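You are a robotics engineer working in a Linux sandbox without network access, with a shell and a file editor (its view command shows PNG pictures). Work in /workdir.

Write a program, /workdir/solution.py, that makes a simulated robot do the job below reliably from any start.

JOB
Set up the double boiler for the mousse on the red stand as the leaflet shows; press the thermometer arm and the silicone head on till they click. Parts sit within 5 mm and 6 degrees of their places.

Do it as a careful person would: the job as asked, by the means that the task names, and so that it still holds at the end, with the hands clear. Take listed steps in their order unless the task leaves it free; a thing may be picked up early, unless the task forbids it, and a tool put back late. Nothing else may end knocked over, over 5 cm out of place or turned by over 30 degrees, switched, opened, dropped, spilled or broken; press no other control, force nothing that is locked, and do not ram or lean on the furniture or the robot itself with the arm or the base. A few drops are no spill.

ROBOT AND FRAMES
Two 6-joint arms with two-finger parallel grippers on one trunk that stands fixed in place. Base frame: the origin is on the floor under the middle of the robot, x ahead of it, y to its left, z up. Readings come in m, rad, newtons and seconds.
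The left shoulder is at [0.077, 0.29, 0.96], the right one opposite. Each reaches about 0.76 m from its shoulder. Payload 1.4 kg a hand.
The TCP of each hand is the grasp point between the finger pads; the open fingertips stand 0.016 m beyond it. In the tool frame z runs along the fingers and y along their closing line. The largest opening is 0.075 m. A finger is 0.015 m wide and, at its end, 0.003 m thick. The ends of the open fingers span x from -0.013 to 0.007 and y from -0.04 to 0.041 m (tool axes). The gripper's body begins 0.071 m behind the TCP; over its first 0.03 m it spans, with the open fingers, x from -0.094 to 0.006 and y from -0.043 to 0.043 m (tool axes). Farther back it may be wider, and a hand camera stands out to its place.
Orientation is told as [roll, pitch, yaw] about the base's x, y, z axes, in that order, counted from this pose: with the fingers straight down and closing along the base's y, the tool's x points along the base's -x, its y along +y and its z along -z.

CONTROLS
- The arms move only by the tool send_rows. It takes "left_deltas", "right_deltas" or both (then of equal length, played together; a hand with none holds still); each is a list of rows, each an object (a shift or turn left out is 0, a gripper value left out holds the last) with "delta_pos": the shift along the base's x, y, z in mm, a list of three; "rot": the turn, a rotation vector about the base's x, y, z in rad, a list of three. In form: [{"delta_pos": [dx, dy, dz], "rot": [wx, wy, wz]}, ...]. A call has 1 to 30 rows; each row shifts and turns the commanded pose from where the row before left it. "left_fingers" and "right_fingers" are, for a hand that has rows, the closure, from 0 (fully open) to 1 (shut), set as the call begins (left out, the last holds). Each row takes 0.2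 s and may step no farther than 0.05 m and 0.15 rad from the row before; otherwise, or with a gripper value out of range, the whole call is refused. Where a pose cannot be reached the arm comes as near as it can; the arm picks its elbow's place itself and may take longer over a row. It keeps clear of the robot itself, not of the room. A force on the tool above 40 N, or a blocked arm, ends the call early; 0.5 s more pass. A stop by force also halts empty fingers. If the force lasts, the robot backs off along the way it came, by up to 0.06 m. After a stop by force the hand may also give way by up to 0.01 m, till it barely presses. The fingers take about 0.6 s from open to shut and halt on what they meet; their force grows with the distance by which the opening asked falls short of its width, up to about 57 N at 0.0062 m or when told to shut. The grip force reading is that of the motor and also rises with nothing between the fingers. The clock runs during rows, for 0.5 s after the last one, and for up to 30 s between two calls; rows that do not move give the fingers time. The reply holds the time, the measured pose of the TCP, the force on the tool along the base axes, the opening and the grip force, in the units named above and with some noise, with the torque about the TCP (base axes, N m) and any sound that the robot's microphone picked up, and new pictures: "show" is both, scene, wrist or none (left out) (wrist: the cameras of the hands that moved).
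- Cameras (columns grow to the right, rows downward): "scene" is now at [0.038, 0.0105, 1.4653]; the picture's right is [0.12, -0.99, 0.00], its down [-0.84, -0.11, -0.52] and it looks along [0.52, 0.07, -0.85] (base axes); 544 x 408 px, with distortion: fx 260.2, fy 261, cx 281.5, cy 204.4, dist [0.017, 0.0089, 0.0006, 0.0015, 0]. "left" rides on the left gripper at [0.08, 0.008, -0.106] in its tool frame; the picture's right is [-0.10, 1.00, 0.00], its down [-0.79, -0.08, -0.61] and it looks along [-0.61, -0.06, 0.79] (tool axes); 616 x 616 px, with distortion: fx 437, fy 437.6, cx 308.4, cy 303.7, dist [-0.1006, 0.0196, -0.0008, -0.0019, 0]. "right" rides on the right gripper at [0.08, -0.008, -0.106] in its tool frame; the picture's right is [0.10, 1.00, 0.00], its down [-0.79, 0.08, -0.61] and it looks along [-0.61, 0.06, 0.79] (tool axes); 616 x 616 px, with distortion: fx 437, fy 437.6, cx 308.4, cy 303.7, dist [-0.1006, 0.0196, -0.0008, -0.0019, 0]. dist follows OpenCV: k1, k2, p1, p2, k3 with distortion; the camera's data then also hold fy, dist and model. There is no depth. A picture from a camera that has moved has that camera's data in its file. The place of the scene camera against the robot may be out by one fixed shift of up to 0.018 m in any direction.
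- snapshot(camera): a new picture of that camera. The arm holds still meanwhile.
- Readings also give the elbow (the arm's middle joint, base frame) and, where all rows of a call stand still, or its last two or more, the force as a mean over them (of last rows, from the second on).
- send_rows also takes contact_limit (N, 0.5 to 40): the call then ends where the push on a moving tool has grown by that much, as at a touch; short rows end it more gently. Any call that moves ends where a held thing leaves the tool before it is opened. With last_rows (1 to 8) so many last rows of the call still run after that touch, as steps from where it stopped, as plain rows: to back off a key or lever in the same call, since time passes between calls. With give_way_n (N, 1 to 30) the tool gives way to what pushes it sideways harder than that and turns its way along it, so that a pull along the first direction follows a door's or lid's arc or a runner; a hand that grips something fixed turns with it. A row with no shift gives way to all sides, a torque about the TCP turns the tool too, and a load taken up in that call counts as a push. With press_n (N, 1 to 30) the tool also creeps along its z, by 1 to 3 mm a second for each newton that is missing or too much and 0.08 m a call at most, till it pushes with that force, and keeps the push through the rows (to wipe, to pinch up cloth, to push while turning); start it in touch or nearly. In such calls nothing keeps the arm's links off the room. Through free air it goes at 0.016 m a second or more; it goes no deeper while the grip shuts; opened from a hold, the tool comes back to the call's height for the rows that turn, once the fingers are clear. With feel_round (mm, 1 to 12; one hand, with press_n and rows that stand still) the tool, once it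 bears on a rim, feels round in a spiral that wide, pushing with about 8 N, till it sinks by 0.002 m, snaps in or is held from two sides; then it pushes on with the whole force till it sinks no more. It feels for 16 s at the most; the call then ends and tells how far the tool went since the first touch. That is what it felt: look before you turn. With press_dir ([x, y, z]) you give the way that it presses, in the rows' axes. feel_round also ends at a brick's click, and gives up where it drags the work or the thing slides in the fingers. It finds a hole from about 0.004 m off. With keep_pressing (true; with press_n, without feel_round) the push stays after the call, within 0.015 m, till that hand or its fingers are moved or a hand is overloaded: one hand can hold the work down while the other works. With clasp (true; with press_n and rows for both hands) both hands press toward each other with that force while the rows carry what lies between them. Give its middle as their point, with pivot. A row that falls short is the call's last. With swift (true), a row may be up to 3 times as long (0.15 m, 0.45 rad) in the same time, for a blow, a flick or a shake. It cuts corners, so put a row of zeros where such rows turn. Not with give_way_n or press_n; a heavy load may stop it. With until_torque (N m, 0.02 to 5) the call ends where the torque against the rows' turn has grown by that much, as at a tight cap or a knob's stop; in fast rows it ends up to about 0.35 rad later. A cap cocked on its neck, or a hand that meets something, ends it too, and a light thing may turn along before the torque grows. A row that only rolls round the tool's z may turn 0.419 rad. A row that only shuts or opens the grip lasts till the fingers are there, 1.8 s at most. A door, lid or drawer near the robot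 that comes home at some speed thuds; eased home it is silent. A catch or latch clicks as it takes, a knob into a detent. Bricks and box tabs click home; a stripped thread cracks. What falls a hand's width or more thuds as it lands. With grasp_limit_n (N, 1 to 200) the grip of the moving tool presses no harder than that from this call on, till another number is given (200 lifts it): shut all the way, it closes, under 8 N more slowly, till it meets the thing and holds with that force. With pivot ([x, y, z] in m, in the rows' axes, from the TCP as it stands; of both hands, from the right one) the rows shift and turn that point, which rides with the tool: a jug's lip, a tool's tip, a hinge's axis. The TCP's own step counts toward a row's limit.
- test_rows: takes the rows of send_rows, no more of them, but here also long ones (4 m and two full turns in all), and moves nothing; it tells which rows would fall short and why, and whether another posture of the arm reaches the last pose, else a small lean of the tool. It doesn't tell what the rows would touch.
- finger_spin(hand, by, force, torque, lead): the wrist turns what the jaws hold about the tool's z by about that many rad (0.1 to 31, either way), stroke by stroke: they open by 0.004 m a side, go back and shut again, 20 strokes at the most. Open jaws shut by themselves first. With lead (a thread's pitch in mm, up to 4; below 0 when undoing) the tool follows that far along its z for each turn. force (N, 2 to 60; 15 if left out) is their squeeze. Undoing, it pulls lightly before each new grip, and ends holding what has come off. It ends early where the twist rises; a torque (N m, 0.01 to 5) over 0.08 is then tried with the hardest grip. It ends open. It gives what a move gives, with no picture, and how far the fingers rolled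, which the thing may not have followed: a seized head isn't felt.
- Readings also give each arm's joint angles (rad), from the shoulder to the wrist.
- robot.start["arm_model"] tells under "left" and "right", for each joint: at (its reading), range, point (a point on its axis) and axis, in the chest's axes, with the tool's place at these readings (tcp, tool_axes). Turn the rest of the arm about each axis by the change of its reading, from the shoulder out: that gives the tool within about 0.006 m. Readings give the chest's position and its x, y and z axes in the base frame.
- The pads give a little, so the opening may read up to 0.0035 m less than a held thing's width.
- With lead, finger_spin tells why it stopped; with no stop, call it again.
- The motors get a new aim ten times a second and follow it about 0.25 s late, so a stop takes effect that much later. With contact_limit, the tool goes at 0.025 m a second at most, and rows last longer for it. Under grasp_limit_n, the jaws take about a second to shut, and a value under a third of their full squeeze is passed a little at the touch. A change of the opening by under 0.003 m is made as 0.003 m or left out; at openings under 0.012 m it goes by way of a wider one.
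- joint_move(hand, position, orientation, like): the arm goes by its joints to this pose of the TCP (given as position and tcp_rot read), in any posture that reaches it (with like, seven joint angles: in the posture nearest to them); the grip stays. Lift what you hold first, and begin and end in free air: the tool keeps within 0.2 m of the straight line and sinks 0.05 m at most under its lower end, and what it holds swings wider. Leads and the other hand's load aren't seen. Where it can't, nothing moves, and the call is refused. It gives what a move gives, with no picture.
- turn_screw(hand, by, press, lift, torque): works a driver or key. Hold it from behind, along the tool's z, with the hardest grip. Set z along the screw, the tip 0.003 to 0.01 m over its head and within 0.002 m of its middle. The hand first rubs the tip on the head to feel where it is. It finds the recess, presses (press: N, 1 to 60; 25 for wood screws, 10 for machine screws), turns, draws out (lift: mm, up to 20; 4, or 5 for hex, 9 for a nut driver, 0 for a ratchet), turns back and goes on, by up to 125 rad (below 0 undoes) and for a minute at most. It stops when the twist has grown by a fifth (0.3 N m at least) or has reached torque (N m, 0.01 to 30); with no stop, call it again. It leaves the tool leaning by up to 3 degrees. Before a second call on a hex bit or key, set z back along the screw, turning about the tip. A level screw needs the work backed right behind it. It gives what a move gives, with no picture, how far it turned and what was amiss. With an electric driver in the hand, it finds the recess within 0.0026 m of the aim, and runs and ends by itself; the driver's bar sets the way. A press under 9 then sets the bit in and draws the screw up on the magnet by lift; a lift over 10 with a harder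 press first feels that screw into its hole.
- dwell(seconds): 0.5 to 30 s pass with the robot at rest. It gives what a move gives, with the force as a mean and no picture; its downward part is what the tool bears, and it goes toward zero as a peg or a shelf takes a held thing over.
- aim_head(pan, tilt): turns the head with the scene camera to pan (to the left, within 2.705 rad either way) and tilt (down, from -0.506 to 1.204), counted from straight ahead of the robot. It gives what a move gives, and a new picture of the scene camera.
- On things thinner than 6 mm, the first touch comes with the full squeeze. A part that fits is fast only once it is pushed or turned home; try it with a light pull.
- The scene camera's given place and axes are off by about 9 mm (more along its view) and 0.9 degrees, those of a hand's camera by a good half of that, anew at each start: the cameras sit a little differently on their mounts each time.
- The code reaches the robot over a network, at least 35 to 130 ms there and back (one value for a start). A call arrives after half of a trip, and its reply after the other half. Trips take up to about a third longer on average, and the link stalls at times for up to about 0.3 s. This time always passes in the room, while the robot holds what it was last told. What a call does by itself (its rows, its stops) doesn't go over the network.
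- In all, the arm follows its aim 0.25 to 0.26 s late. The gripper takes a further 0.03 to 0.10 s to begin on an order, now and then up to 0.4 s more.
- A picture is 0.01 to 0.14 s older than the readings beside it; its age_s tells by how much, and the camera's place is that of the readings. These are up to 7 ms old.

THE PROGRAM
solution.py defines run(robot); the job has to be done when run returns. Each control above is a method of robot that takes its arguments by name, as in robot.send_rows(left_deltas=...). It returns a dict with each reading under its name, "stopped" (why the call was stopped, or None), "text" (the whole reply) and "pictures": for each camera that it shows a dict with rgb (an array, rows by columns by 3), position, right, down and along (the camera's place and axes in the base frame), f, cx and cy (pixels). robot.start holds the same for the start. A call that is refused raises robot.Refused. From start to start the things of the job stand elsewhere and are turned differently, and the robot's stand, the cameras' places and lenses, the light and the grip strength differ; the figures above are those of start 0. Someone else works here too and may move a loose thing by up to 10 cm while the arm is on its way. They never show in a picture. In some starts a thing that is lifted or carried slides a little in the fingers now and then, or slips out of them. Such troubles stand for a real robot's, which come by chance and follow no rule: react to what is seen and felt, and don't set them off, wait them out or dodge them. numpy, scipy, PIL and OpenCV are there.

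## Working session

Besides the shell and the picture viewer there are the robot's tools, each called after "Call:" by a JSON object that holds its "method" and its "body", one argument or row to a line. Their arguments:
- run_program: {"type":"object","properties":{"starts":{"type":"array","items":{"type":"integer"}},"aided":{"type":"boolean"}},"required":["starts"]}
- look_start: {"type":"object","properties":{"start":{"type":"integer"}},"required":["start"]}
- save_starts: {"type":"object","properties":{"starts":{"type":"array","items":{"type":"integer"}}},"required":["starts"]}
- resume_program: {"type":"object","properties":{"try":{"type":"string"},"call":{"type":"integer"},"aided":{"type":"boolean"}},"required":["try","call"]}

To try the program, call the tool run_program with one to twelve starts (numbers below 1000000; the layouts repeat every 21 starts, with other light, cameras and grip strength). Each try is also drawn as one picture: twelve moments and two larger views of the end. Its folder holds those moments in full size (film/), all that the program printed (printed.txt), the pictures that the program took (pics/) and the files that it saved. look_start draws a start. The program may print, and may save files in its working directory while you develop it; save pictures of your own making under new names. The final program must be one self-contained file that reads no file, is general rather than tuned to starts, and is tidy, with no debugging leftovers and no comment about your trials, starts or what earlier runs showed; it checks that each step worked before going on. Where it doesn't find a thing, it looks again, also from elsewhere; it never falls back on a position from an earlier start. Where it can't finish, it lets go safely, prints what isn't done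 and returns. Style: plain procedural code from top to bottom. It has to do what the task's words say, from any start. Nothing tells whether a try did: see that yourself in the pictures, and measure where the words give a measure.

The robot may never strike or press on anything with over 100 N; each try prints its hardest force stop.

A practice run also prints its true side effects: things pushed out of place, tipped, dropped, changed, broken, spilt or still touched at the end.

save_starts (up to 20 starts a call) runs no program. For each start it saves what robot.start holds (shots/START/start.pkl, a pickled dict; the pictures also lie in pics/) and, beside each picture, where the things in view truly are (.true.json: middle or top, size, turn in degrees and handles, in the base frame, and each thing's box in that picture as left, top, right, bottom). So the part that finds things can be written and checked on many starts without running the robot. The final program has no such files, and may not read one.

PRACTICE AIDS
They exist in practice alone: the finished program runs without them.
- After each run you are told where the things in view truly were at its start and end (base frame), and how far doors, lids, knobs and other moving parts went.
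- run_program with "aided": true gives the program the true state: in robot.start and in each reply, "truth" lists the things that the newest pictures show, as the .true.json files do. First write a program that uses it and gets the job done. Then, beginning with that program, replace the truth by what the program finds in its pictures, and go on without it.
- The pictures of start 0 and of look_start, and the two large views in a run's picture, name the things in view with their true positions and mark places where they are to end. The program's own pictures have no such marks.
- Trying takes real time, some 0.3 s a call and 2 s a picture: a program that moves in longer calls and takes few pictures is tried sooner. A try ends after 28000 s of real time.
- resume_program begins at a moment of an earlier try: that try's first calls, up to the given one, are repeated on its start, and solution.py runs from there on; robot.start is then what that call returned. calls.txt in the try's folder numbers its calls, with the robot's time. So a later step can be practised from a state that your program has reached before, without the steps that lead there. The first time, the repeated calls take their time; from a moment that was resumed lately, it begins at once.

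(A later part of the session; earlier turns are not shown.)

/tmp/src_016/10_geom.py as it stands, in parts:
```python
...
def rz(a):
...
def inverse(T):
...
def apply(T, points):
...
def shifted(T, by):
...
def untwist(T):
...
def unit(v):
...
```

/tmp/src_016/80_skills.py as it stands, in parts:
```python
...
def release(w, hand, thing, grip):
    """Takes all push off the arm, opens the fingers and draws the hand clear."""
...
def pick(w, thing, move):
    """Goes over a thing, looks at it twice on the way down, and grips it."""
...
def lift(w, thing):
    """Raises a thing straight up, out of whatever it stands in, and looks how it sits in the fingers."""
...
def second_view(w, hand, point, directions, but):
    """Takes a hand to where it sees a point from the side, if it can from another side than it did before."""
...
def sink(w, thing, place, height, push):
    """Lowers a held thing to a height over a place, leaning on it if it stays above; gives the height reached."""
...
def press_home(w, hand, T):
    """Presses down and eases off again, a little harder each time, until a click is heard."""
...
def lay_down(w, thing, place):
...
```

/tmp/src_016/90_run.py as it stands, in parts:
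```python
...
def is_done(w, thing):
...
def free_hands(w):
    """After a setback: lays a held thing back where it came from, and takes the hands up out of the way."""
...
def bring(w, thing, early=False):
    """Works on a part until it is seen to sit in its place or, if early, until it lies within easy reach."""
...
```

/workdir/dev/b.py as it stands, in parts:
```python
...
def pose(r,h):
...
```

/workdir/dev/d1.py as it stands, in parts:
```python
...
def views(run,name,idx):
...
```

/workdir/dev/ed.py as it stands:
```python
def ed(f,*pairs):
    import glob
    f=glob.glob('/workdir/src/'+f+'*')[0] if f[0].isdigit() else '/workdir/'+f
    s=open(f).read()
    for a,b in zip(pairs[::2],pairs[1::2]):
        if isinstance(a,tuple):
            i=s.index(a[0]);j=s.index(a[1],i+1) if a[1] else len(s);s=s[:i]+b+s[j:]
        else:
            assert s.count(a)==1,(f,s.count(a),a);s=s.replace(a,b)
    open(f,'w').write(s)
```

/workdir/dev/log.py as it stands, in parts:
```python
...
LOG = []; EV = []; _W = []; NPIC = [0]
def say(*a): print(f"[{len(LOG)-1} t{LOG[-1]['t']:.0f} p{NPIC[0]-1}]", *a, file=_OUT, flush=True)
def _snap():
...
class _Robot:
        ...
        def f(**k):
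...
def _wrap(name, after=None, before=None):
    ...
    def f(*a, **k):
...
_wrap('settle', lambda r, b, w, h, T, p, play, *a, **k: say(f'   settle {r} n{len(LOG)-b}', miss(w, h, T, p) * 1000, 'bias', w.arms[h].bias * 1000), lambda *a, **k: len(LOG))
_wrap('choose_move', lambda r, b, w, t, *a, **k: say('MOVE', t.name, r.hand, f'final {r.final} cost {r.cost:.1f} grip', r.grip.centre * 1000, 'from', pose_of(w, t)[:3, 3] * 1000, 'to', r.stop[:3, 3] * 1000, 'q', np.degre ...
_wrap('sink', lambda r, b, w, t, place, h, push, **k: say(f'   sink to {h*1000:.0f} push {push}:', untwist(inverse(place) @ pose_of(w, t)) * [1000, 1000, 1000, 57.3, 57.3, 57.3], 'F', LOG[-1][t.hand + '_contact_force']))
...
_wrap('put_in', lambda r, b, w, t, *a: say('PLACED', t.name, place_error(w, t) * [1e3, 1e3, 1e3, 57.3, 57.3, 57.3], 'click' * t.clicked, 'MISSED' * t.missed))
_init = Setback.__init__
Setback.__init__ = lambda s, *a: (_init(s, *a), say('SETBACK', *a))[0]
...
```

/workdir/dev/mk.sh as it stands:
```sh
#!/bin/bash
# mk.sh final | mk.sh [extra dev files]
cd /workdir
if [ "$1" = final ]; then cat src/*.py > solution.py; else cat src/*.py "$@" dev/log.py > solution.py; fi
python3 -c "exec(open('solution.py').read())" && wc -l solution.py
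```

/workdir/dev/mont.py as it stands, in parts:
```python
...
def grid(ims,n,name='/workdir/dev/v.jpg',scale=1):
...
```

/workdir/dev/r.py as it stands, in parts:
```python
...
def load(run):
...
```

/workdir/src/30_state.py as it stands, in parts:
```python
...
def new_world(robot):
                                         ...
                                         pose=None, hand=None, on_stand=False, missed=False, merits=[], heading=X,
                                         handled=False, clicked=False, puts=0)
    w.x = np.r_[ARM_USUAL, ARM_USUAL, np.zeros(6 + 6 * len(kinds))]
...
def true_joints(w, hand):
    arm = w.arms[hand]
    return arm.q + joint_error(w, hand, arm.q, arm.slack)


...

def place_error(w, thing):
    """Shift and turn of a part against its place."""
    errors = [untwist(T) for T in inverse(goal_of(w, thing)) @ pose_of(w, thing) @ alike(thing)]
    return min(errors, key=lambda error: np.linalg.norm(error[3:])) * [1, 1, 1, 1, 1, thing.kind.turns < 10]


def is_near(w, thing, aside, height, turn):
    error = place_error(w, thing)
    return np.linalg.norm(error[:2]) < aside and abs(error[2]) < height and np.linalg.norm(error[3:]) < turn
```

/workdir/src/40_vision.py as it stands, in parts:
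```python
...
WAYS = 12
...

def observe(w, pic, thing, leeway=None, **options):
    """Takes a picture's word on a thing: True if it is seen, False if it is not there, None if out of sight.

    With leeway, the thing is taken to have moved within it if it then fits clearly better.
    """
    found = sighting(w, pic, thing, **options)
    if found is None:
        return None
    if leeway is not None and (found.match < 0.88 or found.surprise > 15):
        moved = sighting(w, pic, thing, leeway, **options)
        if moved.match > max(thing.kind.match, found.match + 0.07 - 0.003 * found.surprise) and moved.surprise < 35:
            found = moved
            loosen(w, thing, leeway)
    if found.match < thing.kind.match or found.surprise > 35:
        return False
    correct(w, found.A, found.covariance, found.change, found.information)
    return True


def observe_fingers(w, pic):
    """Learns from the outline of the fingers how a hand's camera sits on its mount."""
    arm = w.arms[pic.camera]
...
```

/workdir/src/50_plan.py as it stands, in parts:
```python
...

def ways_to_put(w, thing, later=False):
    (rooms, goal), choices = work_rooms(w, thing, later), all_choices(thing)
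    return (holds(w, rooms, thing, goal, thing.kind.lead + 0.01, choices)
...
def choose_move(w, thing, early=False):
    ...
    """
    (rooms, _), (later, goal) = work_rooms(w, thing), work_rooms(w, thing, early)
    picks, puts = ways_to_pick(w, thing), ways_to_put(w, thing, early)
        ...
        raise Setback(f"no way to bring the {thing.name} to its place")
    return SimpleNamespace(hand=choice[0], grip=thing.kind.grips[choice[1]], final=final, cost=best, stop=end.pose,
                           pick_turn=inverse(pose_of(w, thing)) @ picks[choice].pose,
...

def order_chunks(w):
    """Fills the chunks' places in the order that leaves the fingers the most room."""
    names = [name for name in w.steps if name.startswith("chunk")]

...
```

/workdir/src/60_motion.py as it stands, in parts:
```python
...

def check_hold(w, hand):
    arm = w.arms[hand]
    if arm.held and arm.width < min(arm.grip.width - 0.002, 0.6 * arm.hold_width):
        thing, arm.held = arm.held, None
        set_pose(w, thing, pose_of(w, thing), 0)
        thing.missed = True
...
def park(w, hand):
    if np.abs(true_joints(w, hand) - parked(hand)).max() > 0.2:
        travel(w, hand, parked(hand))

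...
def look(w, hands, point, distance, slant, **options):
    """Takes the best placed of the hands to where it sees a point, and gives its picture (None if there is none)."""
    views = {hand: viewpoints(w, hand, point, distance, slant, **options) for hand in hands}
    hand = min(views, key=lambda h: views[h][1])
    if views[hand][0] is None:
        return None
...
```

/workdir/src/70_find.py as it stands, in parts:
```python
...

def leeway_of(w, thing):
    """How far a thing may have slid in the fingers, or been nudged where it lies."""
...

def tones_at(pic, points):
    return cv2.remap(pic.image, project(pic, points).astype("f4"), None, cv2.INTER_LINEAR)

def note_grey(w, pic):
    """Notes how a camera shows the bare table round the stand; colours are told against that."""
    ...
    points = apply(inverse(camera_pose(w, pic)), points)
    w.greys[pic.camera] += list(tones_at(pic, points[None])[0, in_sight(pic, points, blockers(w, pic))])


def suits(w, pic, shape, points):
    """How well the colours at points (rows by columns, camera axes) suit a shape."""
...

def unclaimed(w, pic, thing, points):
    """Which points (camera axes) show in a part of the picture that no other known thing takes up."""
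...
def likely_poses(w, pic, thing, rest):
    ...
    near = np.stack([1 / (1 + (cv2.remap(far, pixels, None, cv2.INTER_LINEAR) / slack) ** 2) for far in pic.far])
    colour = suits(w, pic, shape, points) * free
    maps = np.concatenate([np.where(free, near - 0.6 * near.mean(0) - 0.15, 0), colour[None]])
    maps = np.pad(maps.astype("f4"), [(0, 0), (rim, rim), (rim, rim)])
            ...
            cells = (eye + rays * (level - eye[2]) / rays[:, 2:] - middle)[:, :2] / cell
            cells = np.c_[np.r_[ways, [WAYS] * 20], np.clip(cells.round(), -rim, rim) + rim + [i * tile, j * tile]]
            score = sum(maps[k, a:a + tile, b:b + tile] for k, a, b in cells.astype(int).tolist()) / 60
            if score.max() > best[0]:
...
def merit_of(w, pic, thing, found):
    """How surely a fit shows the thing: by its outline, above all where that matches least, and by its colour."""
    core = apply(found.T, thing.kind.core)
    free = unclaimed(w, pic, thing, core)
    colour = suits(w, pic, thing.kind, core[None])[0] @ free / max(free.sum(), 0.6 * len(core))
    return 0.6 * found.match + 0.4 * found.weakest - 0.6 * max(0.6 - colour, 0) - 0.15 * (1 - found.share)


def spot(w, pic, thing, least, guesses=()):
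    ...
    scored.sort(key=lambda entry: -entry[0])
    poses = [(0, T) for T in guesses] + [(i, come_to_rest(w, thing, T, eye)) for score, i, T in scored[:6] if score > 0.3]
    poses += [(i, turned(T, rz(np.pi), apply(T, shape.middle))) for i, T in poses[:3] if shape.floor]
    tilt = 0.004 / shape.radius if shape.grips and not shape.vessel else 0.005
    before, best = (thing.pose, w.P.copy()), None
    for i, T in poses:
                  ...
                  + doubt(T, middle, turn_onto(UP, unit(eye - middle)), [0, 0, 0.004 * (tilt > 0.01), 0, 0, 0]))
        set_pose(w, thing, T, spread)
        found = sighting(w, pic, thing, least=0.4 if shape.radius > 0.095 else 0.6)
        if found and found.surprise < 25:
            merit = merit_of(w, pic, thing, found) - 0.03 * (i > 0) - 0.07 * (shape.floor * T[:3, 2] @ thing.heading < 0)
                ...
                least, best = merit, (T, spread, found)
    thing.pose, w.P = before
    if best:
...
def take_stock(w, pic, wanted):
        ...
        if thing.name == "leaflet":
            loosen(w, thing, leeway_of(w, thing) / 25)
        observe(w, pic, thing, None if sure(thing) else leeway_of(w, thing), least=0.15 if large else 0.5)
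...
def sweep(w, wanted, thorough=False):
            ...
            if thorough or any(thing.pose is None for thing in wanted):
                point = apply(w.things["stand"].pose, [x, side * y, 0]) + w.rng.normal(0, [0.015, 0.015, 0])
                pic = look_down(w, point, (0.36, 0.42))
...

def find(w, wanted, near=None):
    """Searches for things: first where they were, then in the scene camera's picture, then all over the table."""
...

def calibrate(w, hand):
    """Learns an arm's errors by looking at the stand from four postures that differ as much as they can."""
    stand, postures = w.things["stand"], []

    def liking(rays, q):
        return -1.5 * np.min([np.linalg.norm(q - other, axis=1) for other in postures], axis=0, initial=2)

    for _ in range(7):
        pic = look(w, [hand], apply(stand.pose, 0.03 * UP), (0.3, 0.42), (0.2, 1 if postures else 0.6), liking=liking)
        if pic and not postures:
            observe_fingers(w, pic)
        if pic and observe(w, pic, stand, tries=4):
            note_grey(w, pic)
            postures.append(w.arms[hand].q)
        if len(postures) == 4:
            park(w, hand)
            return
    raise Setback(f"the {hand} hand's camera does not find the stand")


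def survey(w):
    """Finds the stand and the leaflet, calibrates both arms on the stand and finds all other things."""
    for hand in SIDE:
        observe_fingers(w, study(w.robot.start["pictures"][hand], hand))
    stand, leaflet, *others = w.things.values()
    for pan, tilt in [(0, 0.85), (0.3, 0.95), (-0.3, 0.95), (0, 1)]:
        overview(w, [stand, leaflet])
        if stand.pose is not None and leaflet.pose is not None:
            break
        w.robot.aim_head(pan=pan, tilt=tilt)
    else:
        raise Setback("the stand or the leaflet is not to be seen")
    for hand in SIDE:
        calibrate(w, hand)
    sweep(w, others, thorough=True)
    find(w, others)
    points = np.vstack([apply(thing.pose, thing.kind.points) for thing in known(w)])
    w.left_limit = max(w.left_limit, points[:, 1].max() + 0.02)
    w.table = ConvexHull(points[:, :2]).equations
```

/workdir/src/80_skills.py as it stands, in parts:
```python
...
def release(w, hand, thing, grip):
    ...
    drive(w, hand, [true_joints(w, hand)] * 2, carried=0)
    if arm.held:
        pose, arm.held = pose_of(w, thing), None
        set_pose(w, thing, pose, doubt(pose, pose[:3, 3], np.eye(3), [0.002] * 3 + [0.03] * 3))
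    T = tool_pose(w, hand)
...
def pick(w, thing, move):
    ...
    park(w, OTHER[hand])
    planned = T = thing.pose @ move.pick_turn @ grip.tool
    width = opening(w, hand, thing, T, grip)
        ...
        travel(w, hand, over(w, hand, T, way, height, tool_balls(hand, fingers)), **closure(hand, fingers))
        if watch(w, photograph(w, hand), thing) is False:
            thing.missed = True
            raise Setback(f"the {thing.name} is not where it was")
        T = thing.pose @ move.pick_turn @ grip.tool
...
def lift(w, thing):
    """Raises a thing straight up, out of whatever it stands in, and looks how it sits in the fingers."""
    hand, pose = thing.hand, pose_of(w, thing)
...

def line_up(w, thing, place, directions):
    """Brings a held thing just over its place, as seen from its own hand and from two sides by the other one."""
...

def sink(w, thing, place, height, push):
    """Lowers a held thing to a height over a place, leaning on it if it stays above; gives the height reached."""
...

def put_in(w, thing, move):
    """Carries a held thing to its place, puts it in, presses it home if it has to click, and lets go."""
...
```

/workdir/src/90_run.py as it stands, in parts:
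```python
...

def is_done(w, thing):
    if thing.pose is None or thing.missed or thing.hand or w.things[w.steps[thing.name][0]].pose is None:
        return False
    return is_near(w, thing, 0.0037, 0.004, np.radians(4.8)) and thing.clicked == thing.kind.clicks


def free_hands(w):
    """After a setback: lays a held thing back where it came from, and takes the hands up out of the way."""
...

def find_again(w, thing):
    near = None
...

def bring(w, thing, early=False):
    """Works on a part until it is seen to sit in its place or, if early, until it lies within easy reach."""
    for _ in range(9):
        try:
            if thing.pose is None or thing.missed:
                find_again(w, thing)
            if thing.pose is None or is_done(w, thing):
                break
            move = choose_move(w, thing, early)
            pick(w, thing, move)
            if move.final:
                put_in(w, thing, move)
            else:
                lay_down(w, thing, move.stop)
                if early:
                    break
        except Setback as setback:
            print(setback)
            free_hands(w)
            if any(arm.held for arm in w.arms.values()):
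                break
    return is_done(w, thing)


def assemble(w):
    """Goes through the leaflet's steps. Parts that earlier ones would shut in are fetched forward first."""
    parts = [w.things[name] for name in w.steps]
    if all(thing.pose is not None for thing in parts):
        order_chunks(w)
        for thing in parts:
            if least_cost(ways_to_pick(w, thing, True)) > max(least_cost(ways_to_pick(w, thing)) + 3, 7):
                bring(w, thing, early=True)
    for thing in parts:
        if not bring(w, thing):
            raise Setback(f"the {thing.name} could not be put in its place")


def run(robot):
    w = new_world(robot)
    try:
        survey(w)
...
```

```bash
cd /workdir/dev && python3 - <<'E'
from ed import ed
ed('40',('def observe(w','def observe_fingers'),'''def observe(w, pic, thing, leeway=None, **options):
    """Takes a picture's word on a thing. Gives the share of it that is in sight, below zero if it is not there.

    With leeway, the thing is taken to have moved within it if it then fits clearly better.
    """
    found = sighting(w, pic, thing, **options)
    if found is None:
        return 0
    if leeway is not None and (found.match < 0.85 or found.surprise > 15):
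        moved = sighting(w, pic, thing, leeway, **options)
        gain = 0.05 + 0.03 / moved.share - 0.004 * found.surprise
        if moved.match > max(thing.kind.match + 0.05, found.match + gain) and moved.surprise < 35:
            found = moved
            loosen(w, thing, leeway)
    if found.match < thing.kind.match or found.surprise > 35:
        return -found.share * np.clip(10 * (thing.kind.match - found.match), 0.3, 1)
    correct(w, found.A, found.covariance, found.change, found.information)
    return found.share * (found.weakest > 0.3)


''')
ed('50','''def ways_to_put(w, thing, later=False):
    (rooms, goal), choices = work_rooms(w, thing, later), all_choices(thing)''','''def ways_to_put(w, thing, later=False, choices=None):
    (rooms, goal), choices = work_rooms(w, thing, later), choices or all_choices(thing)''',
'(rooms, _), (later, goal) = work_rooms(w, thing), work_rooms(w, thing, early)','rooms, later = work_rooms(w, thing)[0], work_rooms(w, thing, early)[0]',
('    return SimpleNamespace(hand=choice[0]','\n\ndef order_chunks'),'''    return SimpleNamespace(choice=choice, hand=choice[0], grip=thing.kind.grips[choice[1]], final=final, cost=best,
                           stop=end.pose, turn=inverse(pose_of(w, thing)) @ picks[choice].pose)
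''')
ed('60','''    if np.abs(true_joints(w, hand) - parked(hand)).max() > 0.2:
        travel''','''    if np.abs(true_joints(w, hand) - parked(hand)).max() > 0.2 and not w.arms[hand].held:
        travel''','''for hand in hands}
    hand = min(views, key=lambda h: views[h][1])
    if views[hand][0] is None:''','''for hand in hands if not w.arms[hand].held}
    hand = min(views, key=lambda h: views[h][1])
    if views[hand][0] is None:''')
ed('70',('def leeway_of','def tones_at'),'''def fixtures(w):
    """The known things that stay where they are."""
    return [thing for thing in known(w) if thing.name not in w.steps]


def leeway_of(w, thing):
    """How far a thing may have slid in the fingers, or been nudged where it lies."""
    if thing.hand:
        return doubt(thing.pose, FINGERTIP, np.eye(3), [0.004, 0.0007, 0.004, 0.05, 0.1, 0.04])
    spread = [0.008, 0.008, 0.002, 0.03, 0.03, 0.1] if thing.kind.grips else [0.006, 0.006, 0, 0, 0, 0.03]
    return doubt(pose_of(w, thing), middle_of(w, thing), np.eye(3), spread) / (1 + 2 * thing.on_stand)


def watch(w, pics, *things):
    """Follows the fixtures and the given things in pictures. Gives how much was seen of the last one."""
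    for thing in fixtures(w) + [thing for thing in things if thing.name in w.steps]:
        if thing.name == "leaflet":
            loosen(w, thing, leeway_of(w, thing) / 9)
        least = 0.1 if thing.name == "stand" else 0.2 if thing.name in w.steps else 0.35
        thing.seen = sum(observe(w, pic, thing, leeway_of(w, thing), least=least) for pic in pics)
        if abs(thing.seen) > 0.18 and not thing.hand:
            thing.missed = thing.seen < 0
    return things[-1].seen if things else 0


''',
'''    colour = suits(w, pic, shape, points) * free
''','''    reached = np.hypot(grid[..., 0] - 0.06, np.abs(grid[..., 1]) - 0.3) < 0.77 + (not shape.grips)
    colour = suits(w, pic, shape, points) * free * reached
''',
'before, best = (thing.pose, w.P.copy()), None','before, best = (thing.pose, thing.on_stand, w.P.copy()), None',
'thing.pose, w.P = before','thing.pose, thing.on_stand, w.P = before',
'''        set_pose(w, thing, T, spread)
        correct(w, found.A, found.covariance, found.change, found.information)
''','''        anywhere = doubt(T, apply(T, shape.middle), np.eye(3), [0.1, 0.1, 0, 0, 0, 0.15])
        set_pose(w, thing, T, spread + anywhere)
        narrow, wide = [found.information + np.linalg.inv(found.covariance + more) for more in (0, anywhere)]
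        correct(w, found.A, found.covariance + anywhere, np.linalg.solve(wide, narrow @ found.change), found.information)
''',
'leeway_of(w, thing) / 25','leeway_of(w, thing) / 9',
'point = apply(w.things["stand"].pose, [x, side * y, 0])','point = apply(w.centre, [x, side * y, 0])',
('def find(w','def calibrate'),'''def find(w, wanted):
    """Searches for things, first in the scene camera's picture, then all over the table."""
    for search in (overview, sweep, sweep, None):
        confirm(w, wanted)
        if search and any(thing.pose is None for thing in wanted):
            search(w, wanted)


def look_round(w, thing, *beside):
    """Looks at a thing from one side after another until it is plain whether it is there; True if it is."""
    point, rays, seen = middle_of(w, thing), [], 0

    def liking(new, q):
        return 2 * new[:, 2] + sum(15 * np.maximum(new @ ray - 0.7, 0) for ray in rays)

    for _ in range(3):
        distance = np.array([0.19, 0.27]) + 1.2 * thing.kind.radius
        pic = abs(seen) < 0.7 and look(w, SIDE, point, distance, (0.2, 1), liking=liking, but=[thing.name])
        if pic:
            rays.append(unit(point - camera_pose(w, pic)[:3, 3]))
            seen += watch(w, [pic], *beside, thing)
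    return seen > 0


def find_again(w, thing):
    """Makes sure of a thing that was missed. While it is sought, the hands keep above the height of its top."""
    if not look_round(w, thing):
        lost = [other for other in known(w) if other is thing or (other.on_stand and thing.name == "stand")]
        top = max(apply(pose_of(w, other), other.kind.points)[:, 2].max() for other in lost) - TABLE
        point, before = np.r_[middle_of(w, thing)[:2], TABLE + 0.02], (thing.pose, thing.on_stand)
        w.clutter, thing.heading = 0.11 if thing.kind.grips else max(top, 0.11), pose_of(w, thing)[:3, 2]
        thing.pose, thing.merits = None, []
        try:
            pic = look_down(w, point, np.array([0.3, 0.37]) + thing.kind.radius)
            if pic:
                take_stock(w, pic, [thing])
            find(w, [thing])
        finally:
            w.clutter, found = 0, thing.pose is not None
            if not found:
                thing.pose, thing.on_stand = before
        if not found and (thing.kind.grips or thing.name == "stand"):
            thing.missed = True
            raise Setback(f"the {thing.name} is not to be seen")
    thing.missed = False


def check_fixtures(w):
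    for thing in fixtures(w):
        if thing.missed:
            find_again(w, thing)


''',
('def calibrate',None),'''def calibrate(w, hand):
    """Learns an arm's errors by looking at the stand from four postures that differ as much as they can."""
    stand, postures = w.things["stand"], []

    def liking(rays, q):
        return -1.5 * np.min([np.linalg.norm(q - other, axis=1) for other in postures], axis=0, initial=2)

    for _ in range(6):
        pic = look(w, [hand], apply(stand.pose, 0.03 * UP), (0.3, 0.42), (0.2, 1 if postures else 0.6), liking=liking)
        if pic and not postures:
            observe_fingers(w, pic)
        found = pic and sighting(w, pic, stand, tries=6)
        if found and found.match > 0.66 and found.surprise < 35:
            correct(w, found.A, found.covariance, found.change, found.information)
            note_grey(w, pic)
            postures.append(w.arms[hand].q)
        if len(postures) == 4:
            park(w, hand)
            return True
    return False


def survey(w):
    """Finds the stand and the leaflet, calibrates both arms on the stand and finds all other things."""
    for hand in SIDE:
        observe_fingers(w, study(w.robot.start["pictures"][hand], hand))
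    stand, leaflet, *others = w.things.values()
    x, P = w.x, w.P
    for pan, tilt in [(0, 0.85), (0.3, 0.95), (-0.3, 0.95), (0, 1)]:
        w.x, w.P, stand.pose, leaflet.pose = x.copy(), P.copy(), None, None
        overview(w, [stand, leaflet])
        if stand.pose is not None and leaflet.pose is not None and all(calibrate(w, hand) for hand in SIDE):
            break
        w.robot.aim_head(pan=pan, tilt=tilt)
    else:
        raise Setback("the stand or the leaflet is not to be seen")
    w.centre = stand.pose
    sweep(w, others, thorough=True)
    find(w, others)
    points = np.vstack([apply(pose_of(w, thing), thing.kind.points) for thing in known(w)])
    w.left_limit = max(w.left_limit, points[:, 1].max() + 0.02)
    w.clutter, w.table = 0, ConvexHull(points[:, :2]).equations
    lacking = [name for name in w.steps if w.things[name].pose is None]
    if lacking:
        raise Setback("not to be seen: " + ", ".join(lacking))


''')
ed('30','handled=False, clicked=False, puts=0)','seen=0, handled=False, clicked=False, puts=0)',
('def place_error','\n\ndef is_near'),'''def place_error(w, thing):
    """Shift of a part's middle and its turn, against its place."""
    T = inverse(goal_of(w, thing)) @ pose_of(w, thing)
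    turn = min((untwist(same)[3:] for same in T @ alike(thing)), key=np.linalg.norm)
    return np.r_[apply(T, thing.kind.middle) - thing.kind.middle, turn * [1, 1, thing.kind.turns < 10]]
''')
ed('80','planned = T = thing.pose @ move.pick_turn @ grip.tool','planned = T = pose_of(w, thing) @ move.turn @ grip.tool',
'''        if watch(w, photograph(w, hand), thing) is False:
            thing.missed = True
''','''        watch(w, photograph(w, hand), thing)
        if thing.missed:
''','        T = thing.pose @ move.pick_turn @ grip.tool','        T = pose_of(w, thing) @ move.turn @ grip.tool',
'''    check_hold(w, hand)
    watch(w, photograph(w, hand), thing)
''','''    check_hold(w, hand)
    watch(w, photograph(w, hand), thing)
    watch(w, photograph(w, "scene"))
    check_fixtures(w)
''','''out of whatever it stands in, and looks how it sits in the fingers."""''','''out of whatever it stands in; looks how it sits in the fingers, and ahead."""''',
('def line_up','def sink'),'''def line_up(w, thing, turn, directions):
    """Brings a held thing just over its place, as seen from its own hand and from two sides by the other one.

    False if the stand is not where it was.
    """
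    hand, kind = thing.hand, thing.kind
    stand, base, seen, misses = w.things["stand"], w.things[w.steps[thing.name][0]], 0, 0
    for i in range(6):
        if i < 2 or not seen:
            point = apply(goal_of(w, thing), (kind.lead + 0.012) * UP)
            second_view(w, OTHER[hand], point, directions, [thing.name, "pot"])
        seen += watch(w, photograph(w, "left", "right"), base, thing) > 0 and max(stand.seen, base.seen) > 0
        check_hold(w, hand)
        if stand.missed:
            seen, misses = 0, misses + 1
            if misses == 2:
                return False
            continue
        T = raised(goal_of(w, thing) @ turn, kind.lead + (0.006 if seen else 0.02)) @ inverse(thing.pose)
        off = miss(w, hand, T, thing.pose[:3, 3])
        if i and seen and np.linalg.norm(off[:2]) < kind.play * (1 + i / 4) and off[2] < 0.005:
            break
        settle(w, hand, T, thing.pose[:3, 3], kind.play)
    if not seen:
        raise Setback(f"the {thing.name} is not seen over its place")
    return True


''',
('def put_in',None),'''def carry(w, thing, move):
    """Takes a held thing over its place; gives the turn about its z in which it goes in best."""
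    hand = thing.hand
    way = ways_to_put(w, thing, choices=[move.choice]).get(move.choice)
    if not way:
        raise Setback(f"the place of the {thing.name} is out of reach in this grip")
    T = way.pose @ inverse(thing.pose)
    travel(w, hand, over(w, hand, T, UP, thing.kind.lead + 0.025, moving_balls(w, hand)))
    w.arms[hand].bound = [within_range(w, hand, T)]
    return inverse(goal_of(w, thing)) @ way.pose


def enter(w, thing, move):
    """Carries a held thing to its place and starts it into it; gives its frame when it is home."""
    hand, lead, directions, turn = thing.hand, thing.kind.lead, [], None
    lift(w, thing)
    aside = true_joints(w, hand)
    for _ in range(4):
        if turn is None:
            turn = carry(w, thing, move)
        if line_up(w, thing, turn, directions):
            if sink(w, thing, goal_of(w, thing) @ turn, max(lead - 0.011, 0), 3) < max(lead - 0.005, 0.004):
                return goal_of(w, thing) @ turn
            drive(w, hand, line(w, hand, shifted(tool_pose(w, hand), 0.012 * UP), 0.004))
        else:
            turn, w.arms[hand].bound = None, []
            travel(w, hand, aside)
            check_fixtures(w)
    raise Setback(f"the {thing.name} does not go in")


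def put_in(w, thing, move):
    """Puts a held thing in its place, presses it home if it has to click, lets go and looks at it."""
    hand, kind = thing.hand, thing.kind
    arm, w.heard = w.arms[hand], ""
    place = move.stop if kind.clicks and is_near(w, thing, 0.004, 0.7 * kind.lead, 0.15) else enter(w, thing, move)
    if kind.lead > 0.01:
        sink(w, thing, place, 0, kind.press)
    if kind.clicks:
        thing.clicked = press_home(w, hand, place @ inverse(thing.pose))
    release(w, hand, thing, arm.grip)
    arm.bound = []
    thing.puts += 1
    beside = [other for other in known(w) if other.on_stand and other is not thing
              and (other.kind is kind or other.name == w.steps[thing.name][0])]
    thing.missed = watch(w, photograph(w, "left", "right"), *beside, thing) < 0.4 or not sits(w, thing)


''')
ed('30','''    return np.linalg.norm(error[:2]) < aside and abs(error[2]) < height and np.linalg.norm(error[3:]) < turn
''','''    return np.linalg.norm(error[:2]) < aside and abs(error[2]) < height and np.linalg.norm(error[3:]) < turn


def sits(w, thing):
    """Whether a part is within 5 mm and 6 degrees of its place; with room to spare, unless it was put there often."""
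    share = min(0.64 + 0.12 * thing.puts, 1)
    return is_near(w, thing, 0.005 * share, 0.005 * share, np.radians(6) * share) and thing.clicked == thing.kind.clicks
''')
ed('90',('def is_done','def free_hands'),'''def is_done(w, thing):
    return thing.on_stand and not thing.missed and sits(w, thing)


''',('def find_again','def run'),'''def bring(w, thing, early=False):
    """Works on a part until it is seen to sit in its place or, if early, until it lies within easy reach."""
    for _ in range(9):
        try:
            check_fixtures(w)
            if thing.missed:
                find_again(w, thing)
            if is_done(w, thing):
                return
            move = choose_move(w, thing, early)
            pick(w, thing, move)
            if move.final:
                put_in(w, thing, move)
            else:
                lift(w, thing)
                lay_down(w, thing, move.stop)
                if early:
                    return
        except Setback as setback:
            print(setback)
            free_hands(w)
            thing.missed = True
            if thing.hand:
                break
    raise Setback(f"the {thing.name} could not be put in its place")


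def assemble(w):
    """Goes through the leaflet's steps. Parts that earlier ones would shut in are fetched forward first."""
    parts = [w.things[name] for name in w.steps]
    order_chunks(w)
    for thing in parts:
        if least_cost(ways_to_pick(w, thing, True)) > max(least_cost(ways_to_pick(w, thing)) + 3, 7):
            bring(w, thing, early=True)
    for i, thing in enumerate(parts):
        for part in parts[i::-1]:
            if part.kind is thing.kind:
                bring(w, part)


''','''                if arm.held:
                    lay_down''','''                if arm.held:
                    lift(w, arm.held)
                    lay_down''')
ed('80','''    arm = w.arms[hand]
    lift(w, thing)
    travel(w, hand, over(w, hand, place @ inverse(thing.pose), UP, 0.025''','''    arm = w.arms[hand]
    travel(w, hand, over(w, hand, place @ inverse(thing.pose), UP, 0.025''')
ed('dev/log.py','r.pick_turn','r.turn',"_init = Setback","_wrap('find_again', lambda r, b, w, t: say('AGAIN done', t.name, (middle_of(w, t) - b) * 1000, place_error(w, t) * [1e3, 1e3, 1e3, 57.3, 57.3, 57.3] if t.on_stand else ''), lambda w, t: (say('AGAIN', t.name), middle_of(w, t))[1])\n_wrap('survey', lambda r, b, w: (LOG[-1].update(surveyed=_snap()), say('SURVEYED', [(t.name[-5:], [int(100 * m) for m in t.merits]) for t in known(w) if t.merits])))\n_init = Setback")
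E
cat > f2.py <<'E'
# f2.py RUN PIC THING : candidates of spot in one picture
from r import *
import s as S
def truth_at(D,i):
    for e in D['log'][:[j for j,e in enumerate(D['log']) if e is D['pics'][i][0]][0]+1][::-1]:
        yield from e.get('truth') or []
def setup(D,i):
    r,c,p=D['pics'][i];w=world_at(D,r['state']);pic=study(shot(p),c)
    for t in fixtures(w): observe(w,pic,t,least=.15)
    return w,pic,p
if __name__=='__main__':
    D=load(sys.argv[1]);ims=[]
    for i in eval(sys.argv[2]):
        w,pic,p=setup(D,i);t=[t for t in w.things.values() if t.name.endswith(sys.argv[3])][-1];t.pose=None
        print(i,'true',[(u['centre'],u['tilt']) for u in truth_at(D,i) if t.name.startswith(NAME.get(u['name'],'?')) and len(NAME[u['name']])>len(t.name)-3][:3 if 'chunk' in t.name else 1])
        for rest in t.kind.rests: print(' ',rest,[(round(float(s),2),(apply(T,t.kind.middle)*1000).round().astype(int).tolist()) for s,T in likely_poses(w,pic,t,rest)])
        it=[];m0=merit_of
        def mo(w,pic,th,f):
            m=m0(w,pic,th,f);it.append((th.name,f.T,m));print('   cand',(apply(camera_pose(w,pic)@f.T,th.kind.middle)*1000).round(),'merit %.2f m%.2f w%.2f sh%.2f'%(m,f.match,f.weakest,f.share),'tone',(np.median(tones_at(pic,apply(f.T,th.kind.core)[None])[0],0)-np.median(w.greys[pic.camera],0)));return m
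        S.merit_of=mo;spot(w,pic,t,.58);S.merit_of=m0
        ims.append(overlay(p,pic.camera,it,str(i),size=560))
    grid(ims,2)
E
python3 f2.py 16_3 "[14,15]" meter
```

```text
14 true [([0.526, -0.239, 0.759], 80)]
  80 [(0.54, [426, -464, 751]), (0.53, [284, -260, 751]), (0.51, [446, -138, 751])]
  155 [(0.55, [282, -278, 800]), (0.54, [282, -324, 800]), (0.54, [382, -164, 800])]
  180 [(0.55, [282, -262, 797]), (0.55, [282, -286, 797]), (0.42, [286, -58, 797])]
   cand [ 426. -463.  751.] merit 0.48 m0.59 w0.31 sh1.00 tone [ 0.27 -0.    0.02]
   cand [ 285. -261.  751.] merit 0.36 m0.50 w0.15 sh1.00 tone [0.19 0.   0.02]
   cand [ 275. -278.  801.] merit 0.35 m0.46 w0.18 sh1.00 tone [0.16 0.01 0.01]
   cand [ 275. -328.  800.] merit 0.41 m0.52 w0.23 sh1.00 tone [0.22 0.01 0.02]
   cand [ 444. -136.  751.] merit 0.53 m0.57 w0.52 sh0.86 tone [-0.27  0.02 -0.01]
   cand [ 384. -163.  800.] merit 0.30 m0.35 w0.23 sh1.00 tone [0.05 0.   0.01]
15 true [([0.526, -0.239, 0.759], 80)]
  80 [(0.48, [498, -196, 751]), (0.47, [732, -204, 751]), (0.45, [484, -142, 751])]
  155 [(0.6, [502, -186, 800]), (0.5, [694, -218, 800]), (0.39, [498, -158, 800])]
  180 [(0.41, [526, -176, 797]), (0.28, [628, -152, 797]), (0.27, [660, -234, 797])]
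   cand [ 505. -185.  801.] merit 0.38 m0.39 w0.38 sh1.00 tone [-0.01  0.01 -0.  ]
   cand [ 498. -200.  757.] merit 0.49 m0.64 w0.36 sh0.76 tone [ 0.06 -0.01  0.02]
   cand [ 694. -219.  800.] merit 0.40 m0.49 w0.33 sh0.85 tone [0.15 0.   0.01]
   cand [ 731. -201.  752.] merit 0.22 m0.32 w0.14 sh0.81 tone [ 0.11 -0.    0.01]
   cand [ 482. -143.  758.] merit 0.42 m0.66 w0.50 sh0.73 tone [-0.32  0.23 -0.09]
   cand [ 501. -160.  800.] merit 0.46 m0.48 w0.44 sh1.00 tone [0.09 0.   0.  ]
```

```bash
cd /workdir/dev && python3 - <<'E'
from ed import ed
ed('70',('def tones_at','def note_grey'),'''def tones_at(pic, pixels):
    return cv2.remap(pic.image, pixels.astype("f4").reshape(-1, *pixels.shape[-2:]), None, cv2.INTER_LINEAR).squeeze()


''','list(tones_at(pic, points[None])[0, in_sight(pic, points, blockers(w, pic))])','list(tones_at(pic, project(pic, points))[in_sight(pic, points, blockers(w, pic))])',
('def suits','def unclaimed'),'''def colours_at(w, pic, pixels):
    return tones_at(pic, pixels) - np.median(w.greys[pic.camera] or pic.image[::8, ::8].reshape(-1, 3), axis=0)


def suits(shape, colours):
    spread = [0.45, 0.07, 0.07] + np.abs(shape.colour) * [0, 0.3, 0.35]
    return 1 / (1 + (((colours - shape.colour) / spread) ** 2).sum(-1) ** 2)


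def halo(points, gap):
    """Sixteen points that lie just outside some points of a plane."""
    ways = np.array([rz(a)[:2, 0] for a in np.arange(16) * np.pi / 8])
    return points[(points @ ways.T).argmax(0)] + gap * ways


''','suits(w, pic, shape, points) * free * reached','suits(shape, colours_at(w, pic, pixels)) * free * reached',
'near.mean(0) - 0.15, 0), colour[None]])','near.mean(0) - 0.15, 0), [colour, np.where(free, 0.5 - colour, 0)]])',
'''            cells = np.c_[np.r_[ways, [WAYS] * 20], np.clip(cells.round(), -rim, rim) + rim + [i * tile, j * tile]]
''','''            cells = np.clip(np.vstack([cells, halo(cells, 2.5)]).round(), -rim, rim) + rim + [i * tile, j * tile]
            cells = np.c_[np.r_[ways, [WAYS] * 20, [WAYS + 1] * 16], cells]
''','''    colour = suits(w, pic, thing.kind, core[None])[0] @ free / max(free.sum(), 0.6 * len(core))
    return 0.6 * found.match + 0.4 * found.weakest - 0.6 * max(0.6 - colour, 0) - 0.15 * (1 - found.share)
''','''    inside = suits(shape, colours_at(w, pic, project(pic, core))) @ free / max(free.sum(), 0.6 * len(core))
    around = suits(shape, colours_at(w, pic, halo(project(pic, apply(found.T, shape.points)), 5))).mean()
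    flaws = 0.6 * max(0.6 - inside, 0) + 0.4 * max(around - 0.15 - suits(shape, np.zeros(3)), 0)
    return 0.6 * found.match + 0.4 * found.weakest - 0.15 * (1 - found.share) - flaws
''','    core = apply(found.T, thing.kind.core)\n','    shape = thing.kind\n    core = apply(found.T, shape.core)\n',
'if score > 0.3]','if score > 0.25]')
ed('dev/f2.py','tones_at(pic,apply(f.T,th.kind.core)[None])[0]','tones_at(pic,project(pic,apply(f.T,th.kind.core)))')
E
python3 f2.py 16_3 "[14,15]" meter;  python3 f2.py 16_0 "[64,71]" "chunk 1"
```

```text
14 true [([0.526, -0.239, 0.759], 80)]
  80 [(0.56, [362, -370, 751]), (0.55, [426, -462, 751]), (0.53, [350, -280, 751])]
  155 [(0.55, [328, -242, 800]), (0.53, [332, -290, 800]), (0.49, [402, -476, 800])]
  180 [(0.5, [224, -212, 797]), (0.48, [282, -286, 797]), (0.42, [286, -62, 797])]
   cand [ 362. -367.  750.] merit 0.48 m0.59 w0.36 sh1.00 tone [ 0.28 -0.01  0.02]
   cand [ 426. -462.  751.] merit 0.47 m0.58 w0.31 sh1.00 tone [ 0.27 -0.    0.02]
   cand [ 352. -278.  752.] merit 0.36 m0.55 w0.32 sh0.94 tone [-0.3   0.09 -0.05]
   cand [ 327. -241.  800.] merit 0.38 m0.51 w0.46 sh0.99 tone [-0.3   0.15 -0.12]
   cand [ 336. -289.  800.] merit 0.48 m0.64 w0.54 sh1.00 tone [-0.25  0.15 -0.12]
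   cand [ 398. -475.  799.] merit 0.26 m0.46 w0.26 sh1.00 tone [ 0.37  0.03 -0.02]
15 true [([0.526, -0.239, 0.759], 80)]
  80 [(0.54, [526, -246, 751]), (0.52, [768, -200, 751]), (0.48, [640, -316, 751])]
  155 [(0.54, [500, -180, 800]), (0.48, [694, -218, 800]), (0.41, [496, -160, 800])]
  180 [(0.38, [526, -176, 797]), (0.32, [660, -234, 797]), (0.3, [576, -254, 797])]
   cand [ 518. -246.  758.] merit 0.58 m0.89 w0.83 sh1.00 tone [-0.23  0.16 -0.12]
   cand [ 767. -200.  751.] merit 0.51 m0.56 w0.44 sh1.00 tone [ 0.16 -0.    0.01]
   cand [ 503. -181.  800.] merit 0.36 m0.40 w0.30 sh1.00 tone [0.03 0.01 0.  ]
   cand [ 635. -316.  757.] merit 0.50 m0.64 w0.42 sh1.00 tone [0.1  0.01 0.01]
   cand [ 694. -219.  800.] merit 0.42 m0.50 w0.35 sh0.86 tone [0.15 0.   0.01]
   cand [ 497. -160.  800.] merit 0.44 m0.47 w0.38 sh1.00 tone [0.11 0.   0.01]
64 true [([0.604, 0.108, 0.795], 0), ([0.378, 0.022, 0.752], 18), ([0.422, -0.107, 0.752], 15)]
  0 [(0.52, [490, -368, 748]), (0.43, [424, -238, 748]), (0.39, [662, -254, 748])]
  104 [(0.54, [486, -366, 752]), (0.49, [458, -236, 752]), (0.48, [622, -378, 752])]
  180 [(0.48, [494, -368, 748]), (0.4, [420, -262, 748]), (0.35, [664, -254, 748])]
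   cand [ 479. -361.  769.] merit 0.59 m0.75 w0.58 sh0.73 tone [-0.48  0.18 -0.17]
   cand [ 479. -363.  772.] merit 0.51 m0.60 w0.55 sh1.00 tone [-0.49  0.18 -0.18]
   cand [ 448. -239.  773.] merit 0.51 m0.53 w0.49 sh1.00 tone [-0.8   0.15 -0.13]
   cand [ 616. -369.  760.] merit 0.26 m0.57 w0.35 sh0.92 tone [-0.47  0.23 -0.24]
   cand [ 421. -241.  756.] merit 0.23 m0.57 w0.56 sh1.00 tone [-0.37  0.25 -0.27]
   cand [ 482. -359.  768.] merit 0.41 m0.56 w0.42 sh0.80 tone [-0.47  0.18 -0.17]
71 true [([0.604, 0.108, 0.795], 0), ([0.378, 0.022, 0.752], 18), ([0.422, -0.107, 0.752], 15)]
  0 [(0.47, [674, -260, 748]), (0.43, [410, -412, 748]), (0.41, [488, -324, 748])]
  104 [(0.5, [526, -536, 752]), (0.48, [502, -240, 752]), (0.44, [662, -256, 752])]
  180 [(0.43, [674, -264, 748]), (0.4, [458, -374, 748]), (0.4, [664, -314, 748])]
   cand [ 527. -536.  752.] merit 0.13 m0.70 w0.15 sh1.00 tone [ 0.33  0.03 -0.03]
   cand [ 675. -260.  748.] merit 0.52 m0.61 w0.53 sh0.62 tone [-0.66  0.18 -0.19]
   cand [ 490. -235.  774.] merit 0.76 m0.87 w0.70 sh0.81 tone [-0.83  0.18 -0.18]
   cand [ 411. -406.  757.] merit 0.52 m0.78 w0.62 sh0.68 tone [-0.21  0.16 -0.17]
   cand [ 484. -314.  767.] merit 0.58 m0.71 w0.64 sh0.76 tone [-0.61  0.17 -0.16]
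   cand [ 665. -255.  752.] merit 0.58 m0.66 w0.59 sh0.66 tone [-0.66  0.19 -0.19]
```

```bash
cd /workdir/dev && python3 - <<'E'
from ed import ed
ed('20',('    return SimpleNamespace(edges=edges','\n\ndef flat_grips'),'''    core = points[np.random.default_rng(0).integers(len(points), size=(3, 1500))].mean(0)
    core = core[np.any([(core @ faces[:, :3].T + faces[:, 3] < 0).all(1) for faces in hulls], 0)][:70]
    screens = hulls[:1] if "mouth" in facts else hulls[int(flat):]
    return SimpleNamespace(edges=edges, hulls=hulls, screens=screens, solids=solids, points=points, core=core, flat=flat,
                           middle=edges[:, :3].min(0) + size / 2, radius=np.linalg.norm(size) / 2, **{**usual, **facts})
''')
ed('70','''    return 0.6 * found.match + 0.4 * found.weakest - 0.15''','''    others = gather([table_solid(-0.01)] + solids_of(w, [other for other in known(w) if other is not thing and sure(other)]))
    flaws += min((distances(others, apply(camera_pose(w, pic), core)).min(0) < -0.002).mean(), 0.2)
    return 0.6 * found.match + 0.4 * found.weakest - 0.15''',
'''                    take_stock(w, pic, wanted)


def overview''','''                    take_stock(w, pic, wanted)
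        if sum(sorted(thing.merits)[-3:]) < 2.05 and not sure(thing):
            thing.pose, thing.merits = None, []


def overview''')
E
python3 f2.py 16_3 "[14,15]" meter | grep -v "merit 0.[0-4]";  python3 f2.py 16_0 "[71]" "chunk 1" | grep -v "merit 0.[0-4]"; python3 -c "
from s import *
print({n:len(k.core) for n,k in catalogue().items()})"; ./mk.sh
```

```text
14 true [([0.526, -0.239, 0.759], 80)]
  80 [(0.63, [426, -464, 751]), (0.55, [362, -368, 751]), (0.55, [512, -394, 751])]
  155 [(0.54, [332, -290, 800]), (0.54, [426, -390, 800]), (0.53, [282, -58, 800])]
  180 [(0.49, [224, -212, 797]), (0.48, [282, -286, 797]), (0.42, [282, -68, 797])]
15 true [([0.526, -0.239, 0.759], 80)]
  80 [(0.59, [526, -246, 751]), (0.51, [638, -306, 751]), (0.49, [762, -200, 751])]
  155 [(0.54, [502, -186, 800]), (0.49, [694, -218, 800]), (0.43, [496, -158, 800])]
  180 [(0.38, [526, -176, 797]), (0.32, [660, -234, 797]), (0.32, [472, -160, 797])]
   cand [ 518. -246.  758.] merit 0.61 m0.89 w0.83 sh1.00 tone [ 0.09  0.08 -0.08]
   cand [ 763. -200.  752.] merit 0.52 m0.56 w0.46 sh1.00 tone [ 0.15  0.01 -0.01]
71 true [([0.604, 0.108, 0.795], 0), ([0.378, 0.022, 0.752], 18), ([0.422, -0.107, 0.752], 15)]
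  0 [(0.45, [674, -258, 748]), (0.44, [410, -412, 748]), (0.42, [488, -386, 748])]
  104 [(0.5, [526, -536, 752]), (0.49, [502, -240, 752]), (0.46, [660, -254, 752])]
  180 [(0.45, [666, -254, 748]), (0.43, [456, -376, 748]), (0.4, [664, -314, 748])]
   cand [ 492. -235.  773.] merit 0.67 m0.80 w0.57 sh0.80 tone [-0.86  0.17 -0.18]
   cand [ 410. -405.  757.] merit 0.58 m0.81 w0.70 sh0.63 tone [-0.24  0.16 -0.16]
   cand [ 645. -252.  770.] merit 0.68 m0.73 w0.65 sh0.84 tone [-0.69  0.19 -0.2 ]
   cand [ 481. -372.  768.] merit 0.75 m0.82 w0.69 sh0.87 tone [-0.79  0.17 -0.17]
{'stand': 70, 'leaflet': 70, 'rest': 70, 'platter': 70, 'pot': 70, 'bowl': 70, 'cup': 70, 'beech spatula': 70, 'spatula handle': 70, 'silicone head': 70, 'thermometer arm': 70, 'chunk 1': 70, 'chunk 2': 70, 'chunk 3': 70, 'thermometer': 70}
1948 solution.py
```

Call:
{"method": "run_program", "body": {
  "starts": [6,19],
  "aided": true
}}

```text
start 6: the program ran to its end; ended at 258 s after 74 calls; force stops 0; side effects: none; picture: runs/017_start6/film.png
truly, at the start (base frame, m): pot stand middle [0.603, 0.102, 0.821], turned -92.0 degrees; small steel pot middle [0.44, 0.44, 0.776], turned 33.0 degrees; small glass bowl middle [0.694, 0.436, 0.773], turned -5.0 degrees; chocolate chunk middle [0.471, 0.248, 0.748], turned 3.0 degrees; chocolate chunk middle [0.388, -0.028, 0.748], turned -142.0 degrees; chocolate chunk middle [0.407, 0.142, 0.756], turned 172.0 degrees; yolk cup middle [0.405, 0.28, 0.761], turned -171.0 degrees; beech spatula middle [0.508, -0.284, 0.763], turned -90.0 degrees; spatula handle middle [0.512, -0.227, 0.764], turned -92.0 degrees; dial thermometer middle [0.531, -0.198, 0.808], turned 10.0 degrees; silicone head middle [0.446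, -0.153, 0.765], turned -90.0 degrees; thermometer arm middle [0.741, -0.298, 0.747], turned -150.0 degrees; chocolate platter middle [0.431, 0.108, 0.744], turned -80.0 degrees; door lever middle [0.239, 0.622, 1.021], turned to -0.0 degrees (shut 0.0, open 40.0); utensil rest middle [0.518, -0.216, 0.793], turned -90.0 degrees
truly, at the end (base frame, m): pot stand middle [0.603, 0.102, 0.821], turned -92.0 degrees; small steel pot middle [0.44, 0.44, 0.776], turned 33.0 degrees; small glass bowl middle [0.694, 0.436, 0.773], turned -5.0 degrees; chocolate chunk middle [0.471, 0.248, 0.748], turned 3.0 degrees; chocolate chunk middle [0.388, -0.028, 0.748], turned -142.0 degrees; chocolate chunk middle [0.407, 0.142, 0.756], turned 172.0 degrees; yolk cup middle [0.405, 0.28, 0.761], turned -171.0 degrees; beech spatula middle [0.508, -0.284, 0.763], turned -90.0 degrees; spatula handle middle [0.512, -0.227, 0.764], turned -92.0 degrees; dial thermometer middle [0.531, -0.198, 0.808], turned 10.0 degrees; silicone head middle [0.446, -0.153, 0.765], turned -90.0 degrees; thermometer arm middle [0.741, -0.298, 0.747], turned -150.0 degrees; door lever middle [0.239, 0.622, 1.021], turned to -0.0 degrees (shut 0.0, open 40.0); utensil rest middle [0.518, -0.216, 0.793], turned -90.0 degrees; chocolate platter middle [0.431, 0.108, 0.744], turned -80.0 degrees
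truly, parts that move: door lever turns from 0 (shut) to 40 (open) degrees: -0 at the start, -0 to -0 on the way, -0 at the end; door turns from 0 (shut) to 100 (open) degrees: 0 at the start, 0 to 0 on the way, 0 at the end
not to be seen: thermometer
Not done: pot, bowl, chunk 1, chunk 2, chunk 3, cup, thermometer arm, thermometer, spatula handle, silicone head, beech spatula

start 19: the program ran to its end; ended at 320 s after 88 calls; force stops 0; side effects: none; picture: runs/017_start19/film.png
truly, at the start (base frame, m): pot stand middle [0.525, 0.042, 0.821], turned -89.0 degrees; small steel pot middle [0.401, 0.389, 0.776], turned -135.0 degrees; small glass bowl middle [0.666, 0.364, 0.773], turned -87.0 degrees; chocolate chunk middle [0.389, -0.113, 0.748], turned -178.0 degrees; chocolate chunk middle [0.336, -0.13, 0.748], turned -166.0 degrees; chocolate chunk middle [0.319, 0.147, 0.748], turned -149.0 degrees; yolk cup middle [0.377, 0.223, 0.761], turned 122.0 degrees; beech spatula middle [0.473, -0.338, 0.763], turned -90.0 degrees; spatula handle middle [0.477, -0.278, 0.764], turned -90.0 degrees; dial thermometer middle [0.591, -0.202, 0.808], turned -90.0 degrees; silicone head middle [0.411, -0.207, 0.765], turned -90.0 degrees; thermometer arm middle [0.503, -0.407, 0.747], turned -166.0 degrees; chocolate platter middle [0.38, 0.07, 0.744], turned -90.0 degrees; utensil rest middle [0.483, -0.27, 0.793], turned -90.0 degrees
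truly, at the end (base frame, m): pot stand middle [0.525, 0.042, 0.821], turned -89.0 degrees; small steel pot middle [0.401, 0.389, 0.776], turned -135.0 degrees; small glass bowl middle [0.666, 0.364, 0.773], turned -87.0 degrees; chocolate chunk middle [0.389, -0.113, 0.748], turned -178.0 degrees; chocolate chunk middle [0.336, -0.13, 0.748], turned -166.0 degrees; chocolate chunk middle [0.319, 0.147, 0.748], turned -149.0 degrees; yolk cup middle [0.377, 0.223, 0.761], turned 122.0 degrees; beech spatula middle [0.473, -0.338, 0.763], turned -90.0 degrees; spatula handle middle [0.477, -0.278, 0.764], turned -90.0 degrees; dial thermometer middle [0.591, -0.202, 0.808], turned -90.0 degrees; silicone head middle [0.411, -0.207, 0.765], turned -90.0 degrees; thermometer arm middle [0.503, -0.407, 0.747], turned -166.0 degrees; door lever middle [0.189, 0.572, 1.021], turned to -0.0 degrees (shut 0.0, open 40.0); utensil rest middle [0.483, -0.27, 0.793], turned -90.0 degrees; chocolate platter middle [0.38, 0.07, 0.744], turned -90.0 degrees
truly, parts that move: door lever turns from 0 (shut) to 40 (open) degrees: -0 at the start, -0 to -0 on the way, -0 at the end
not to be seen: thermometer
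Not done: pot, bowl, chunk 1, chunk 2, chunk 3, cup, thermometer arm, thermometer, spatula handle, silicone head, beech spatula
```

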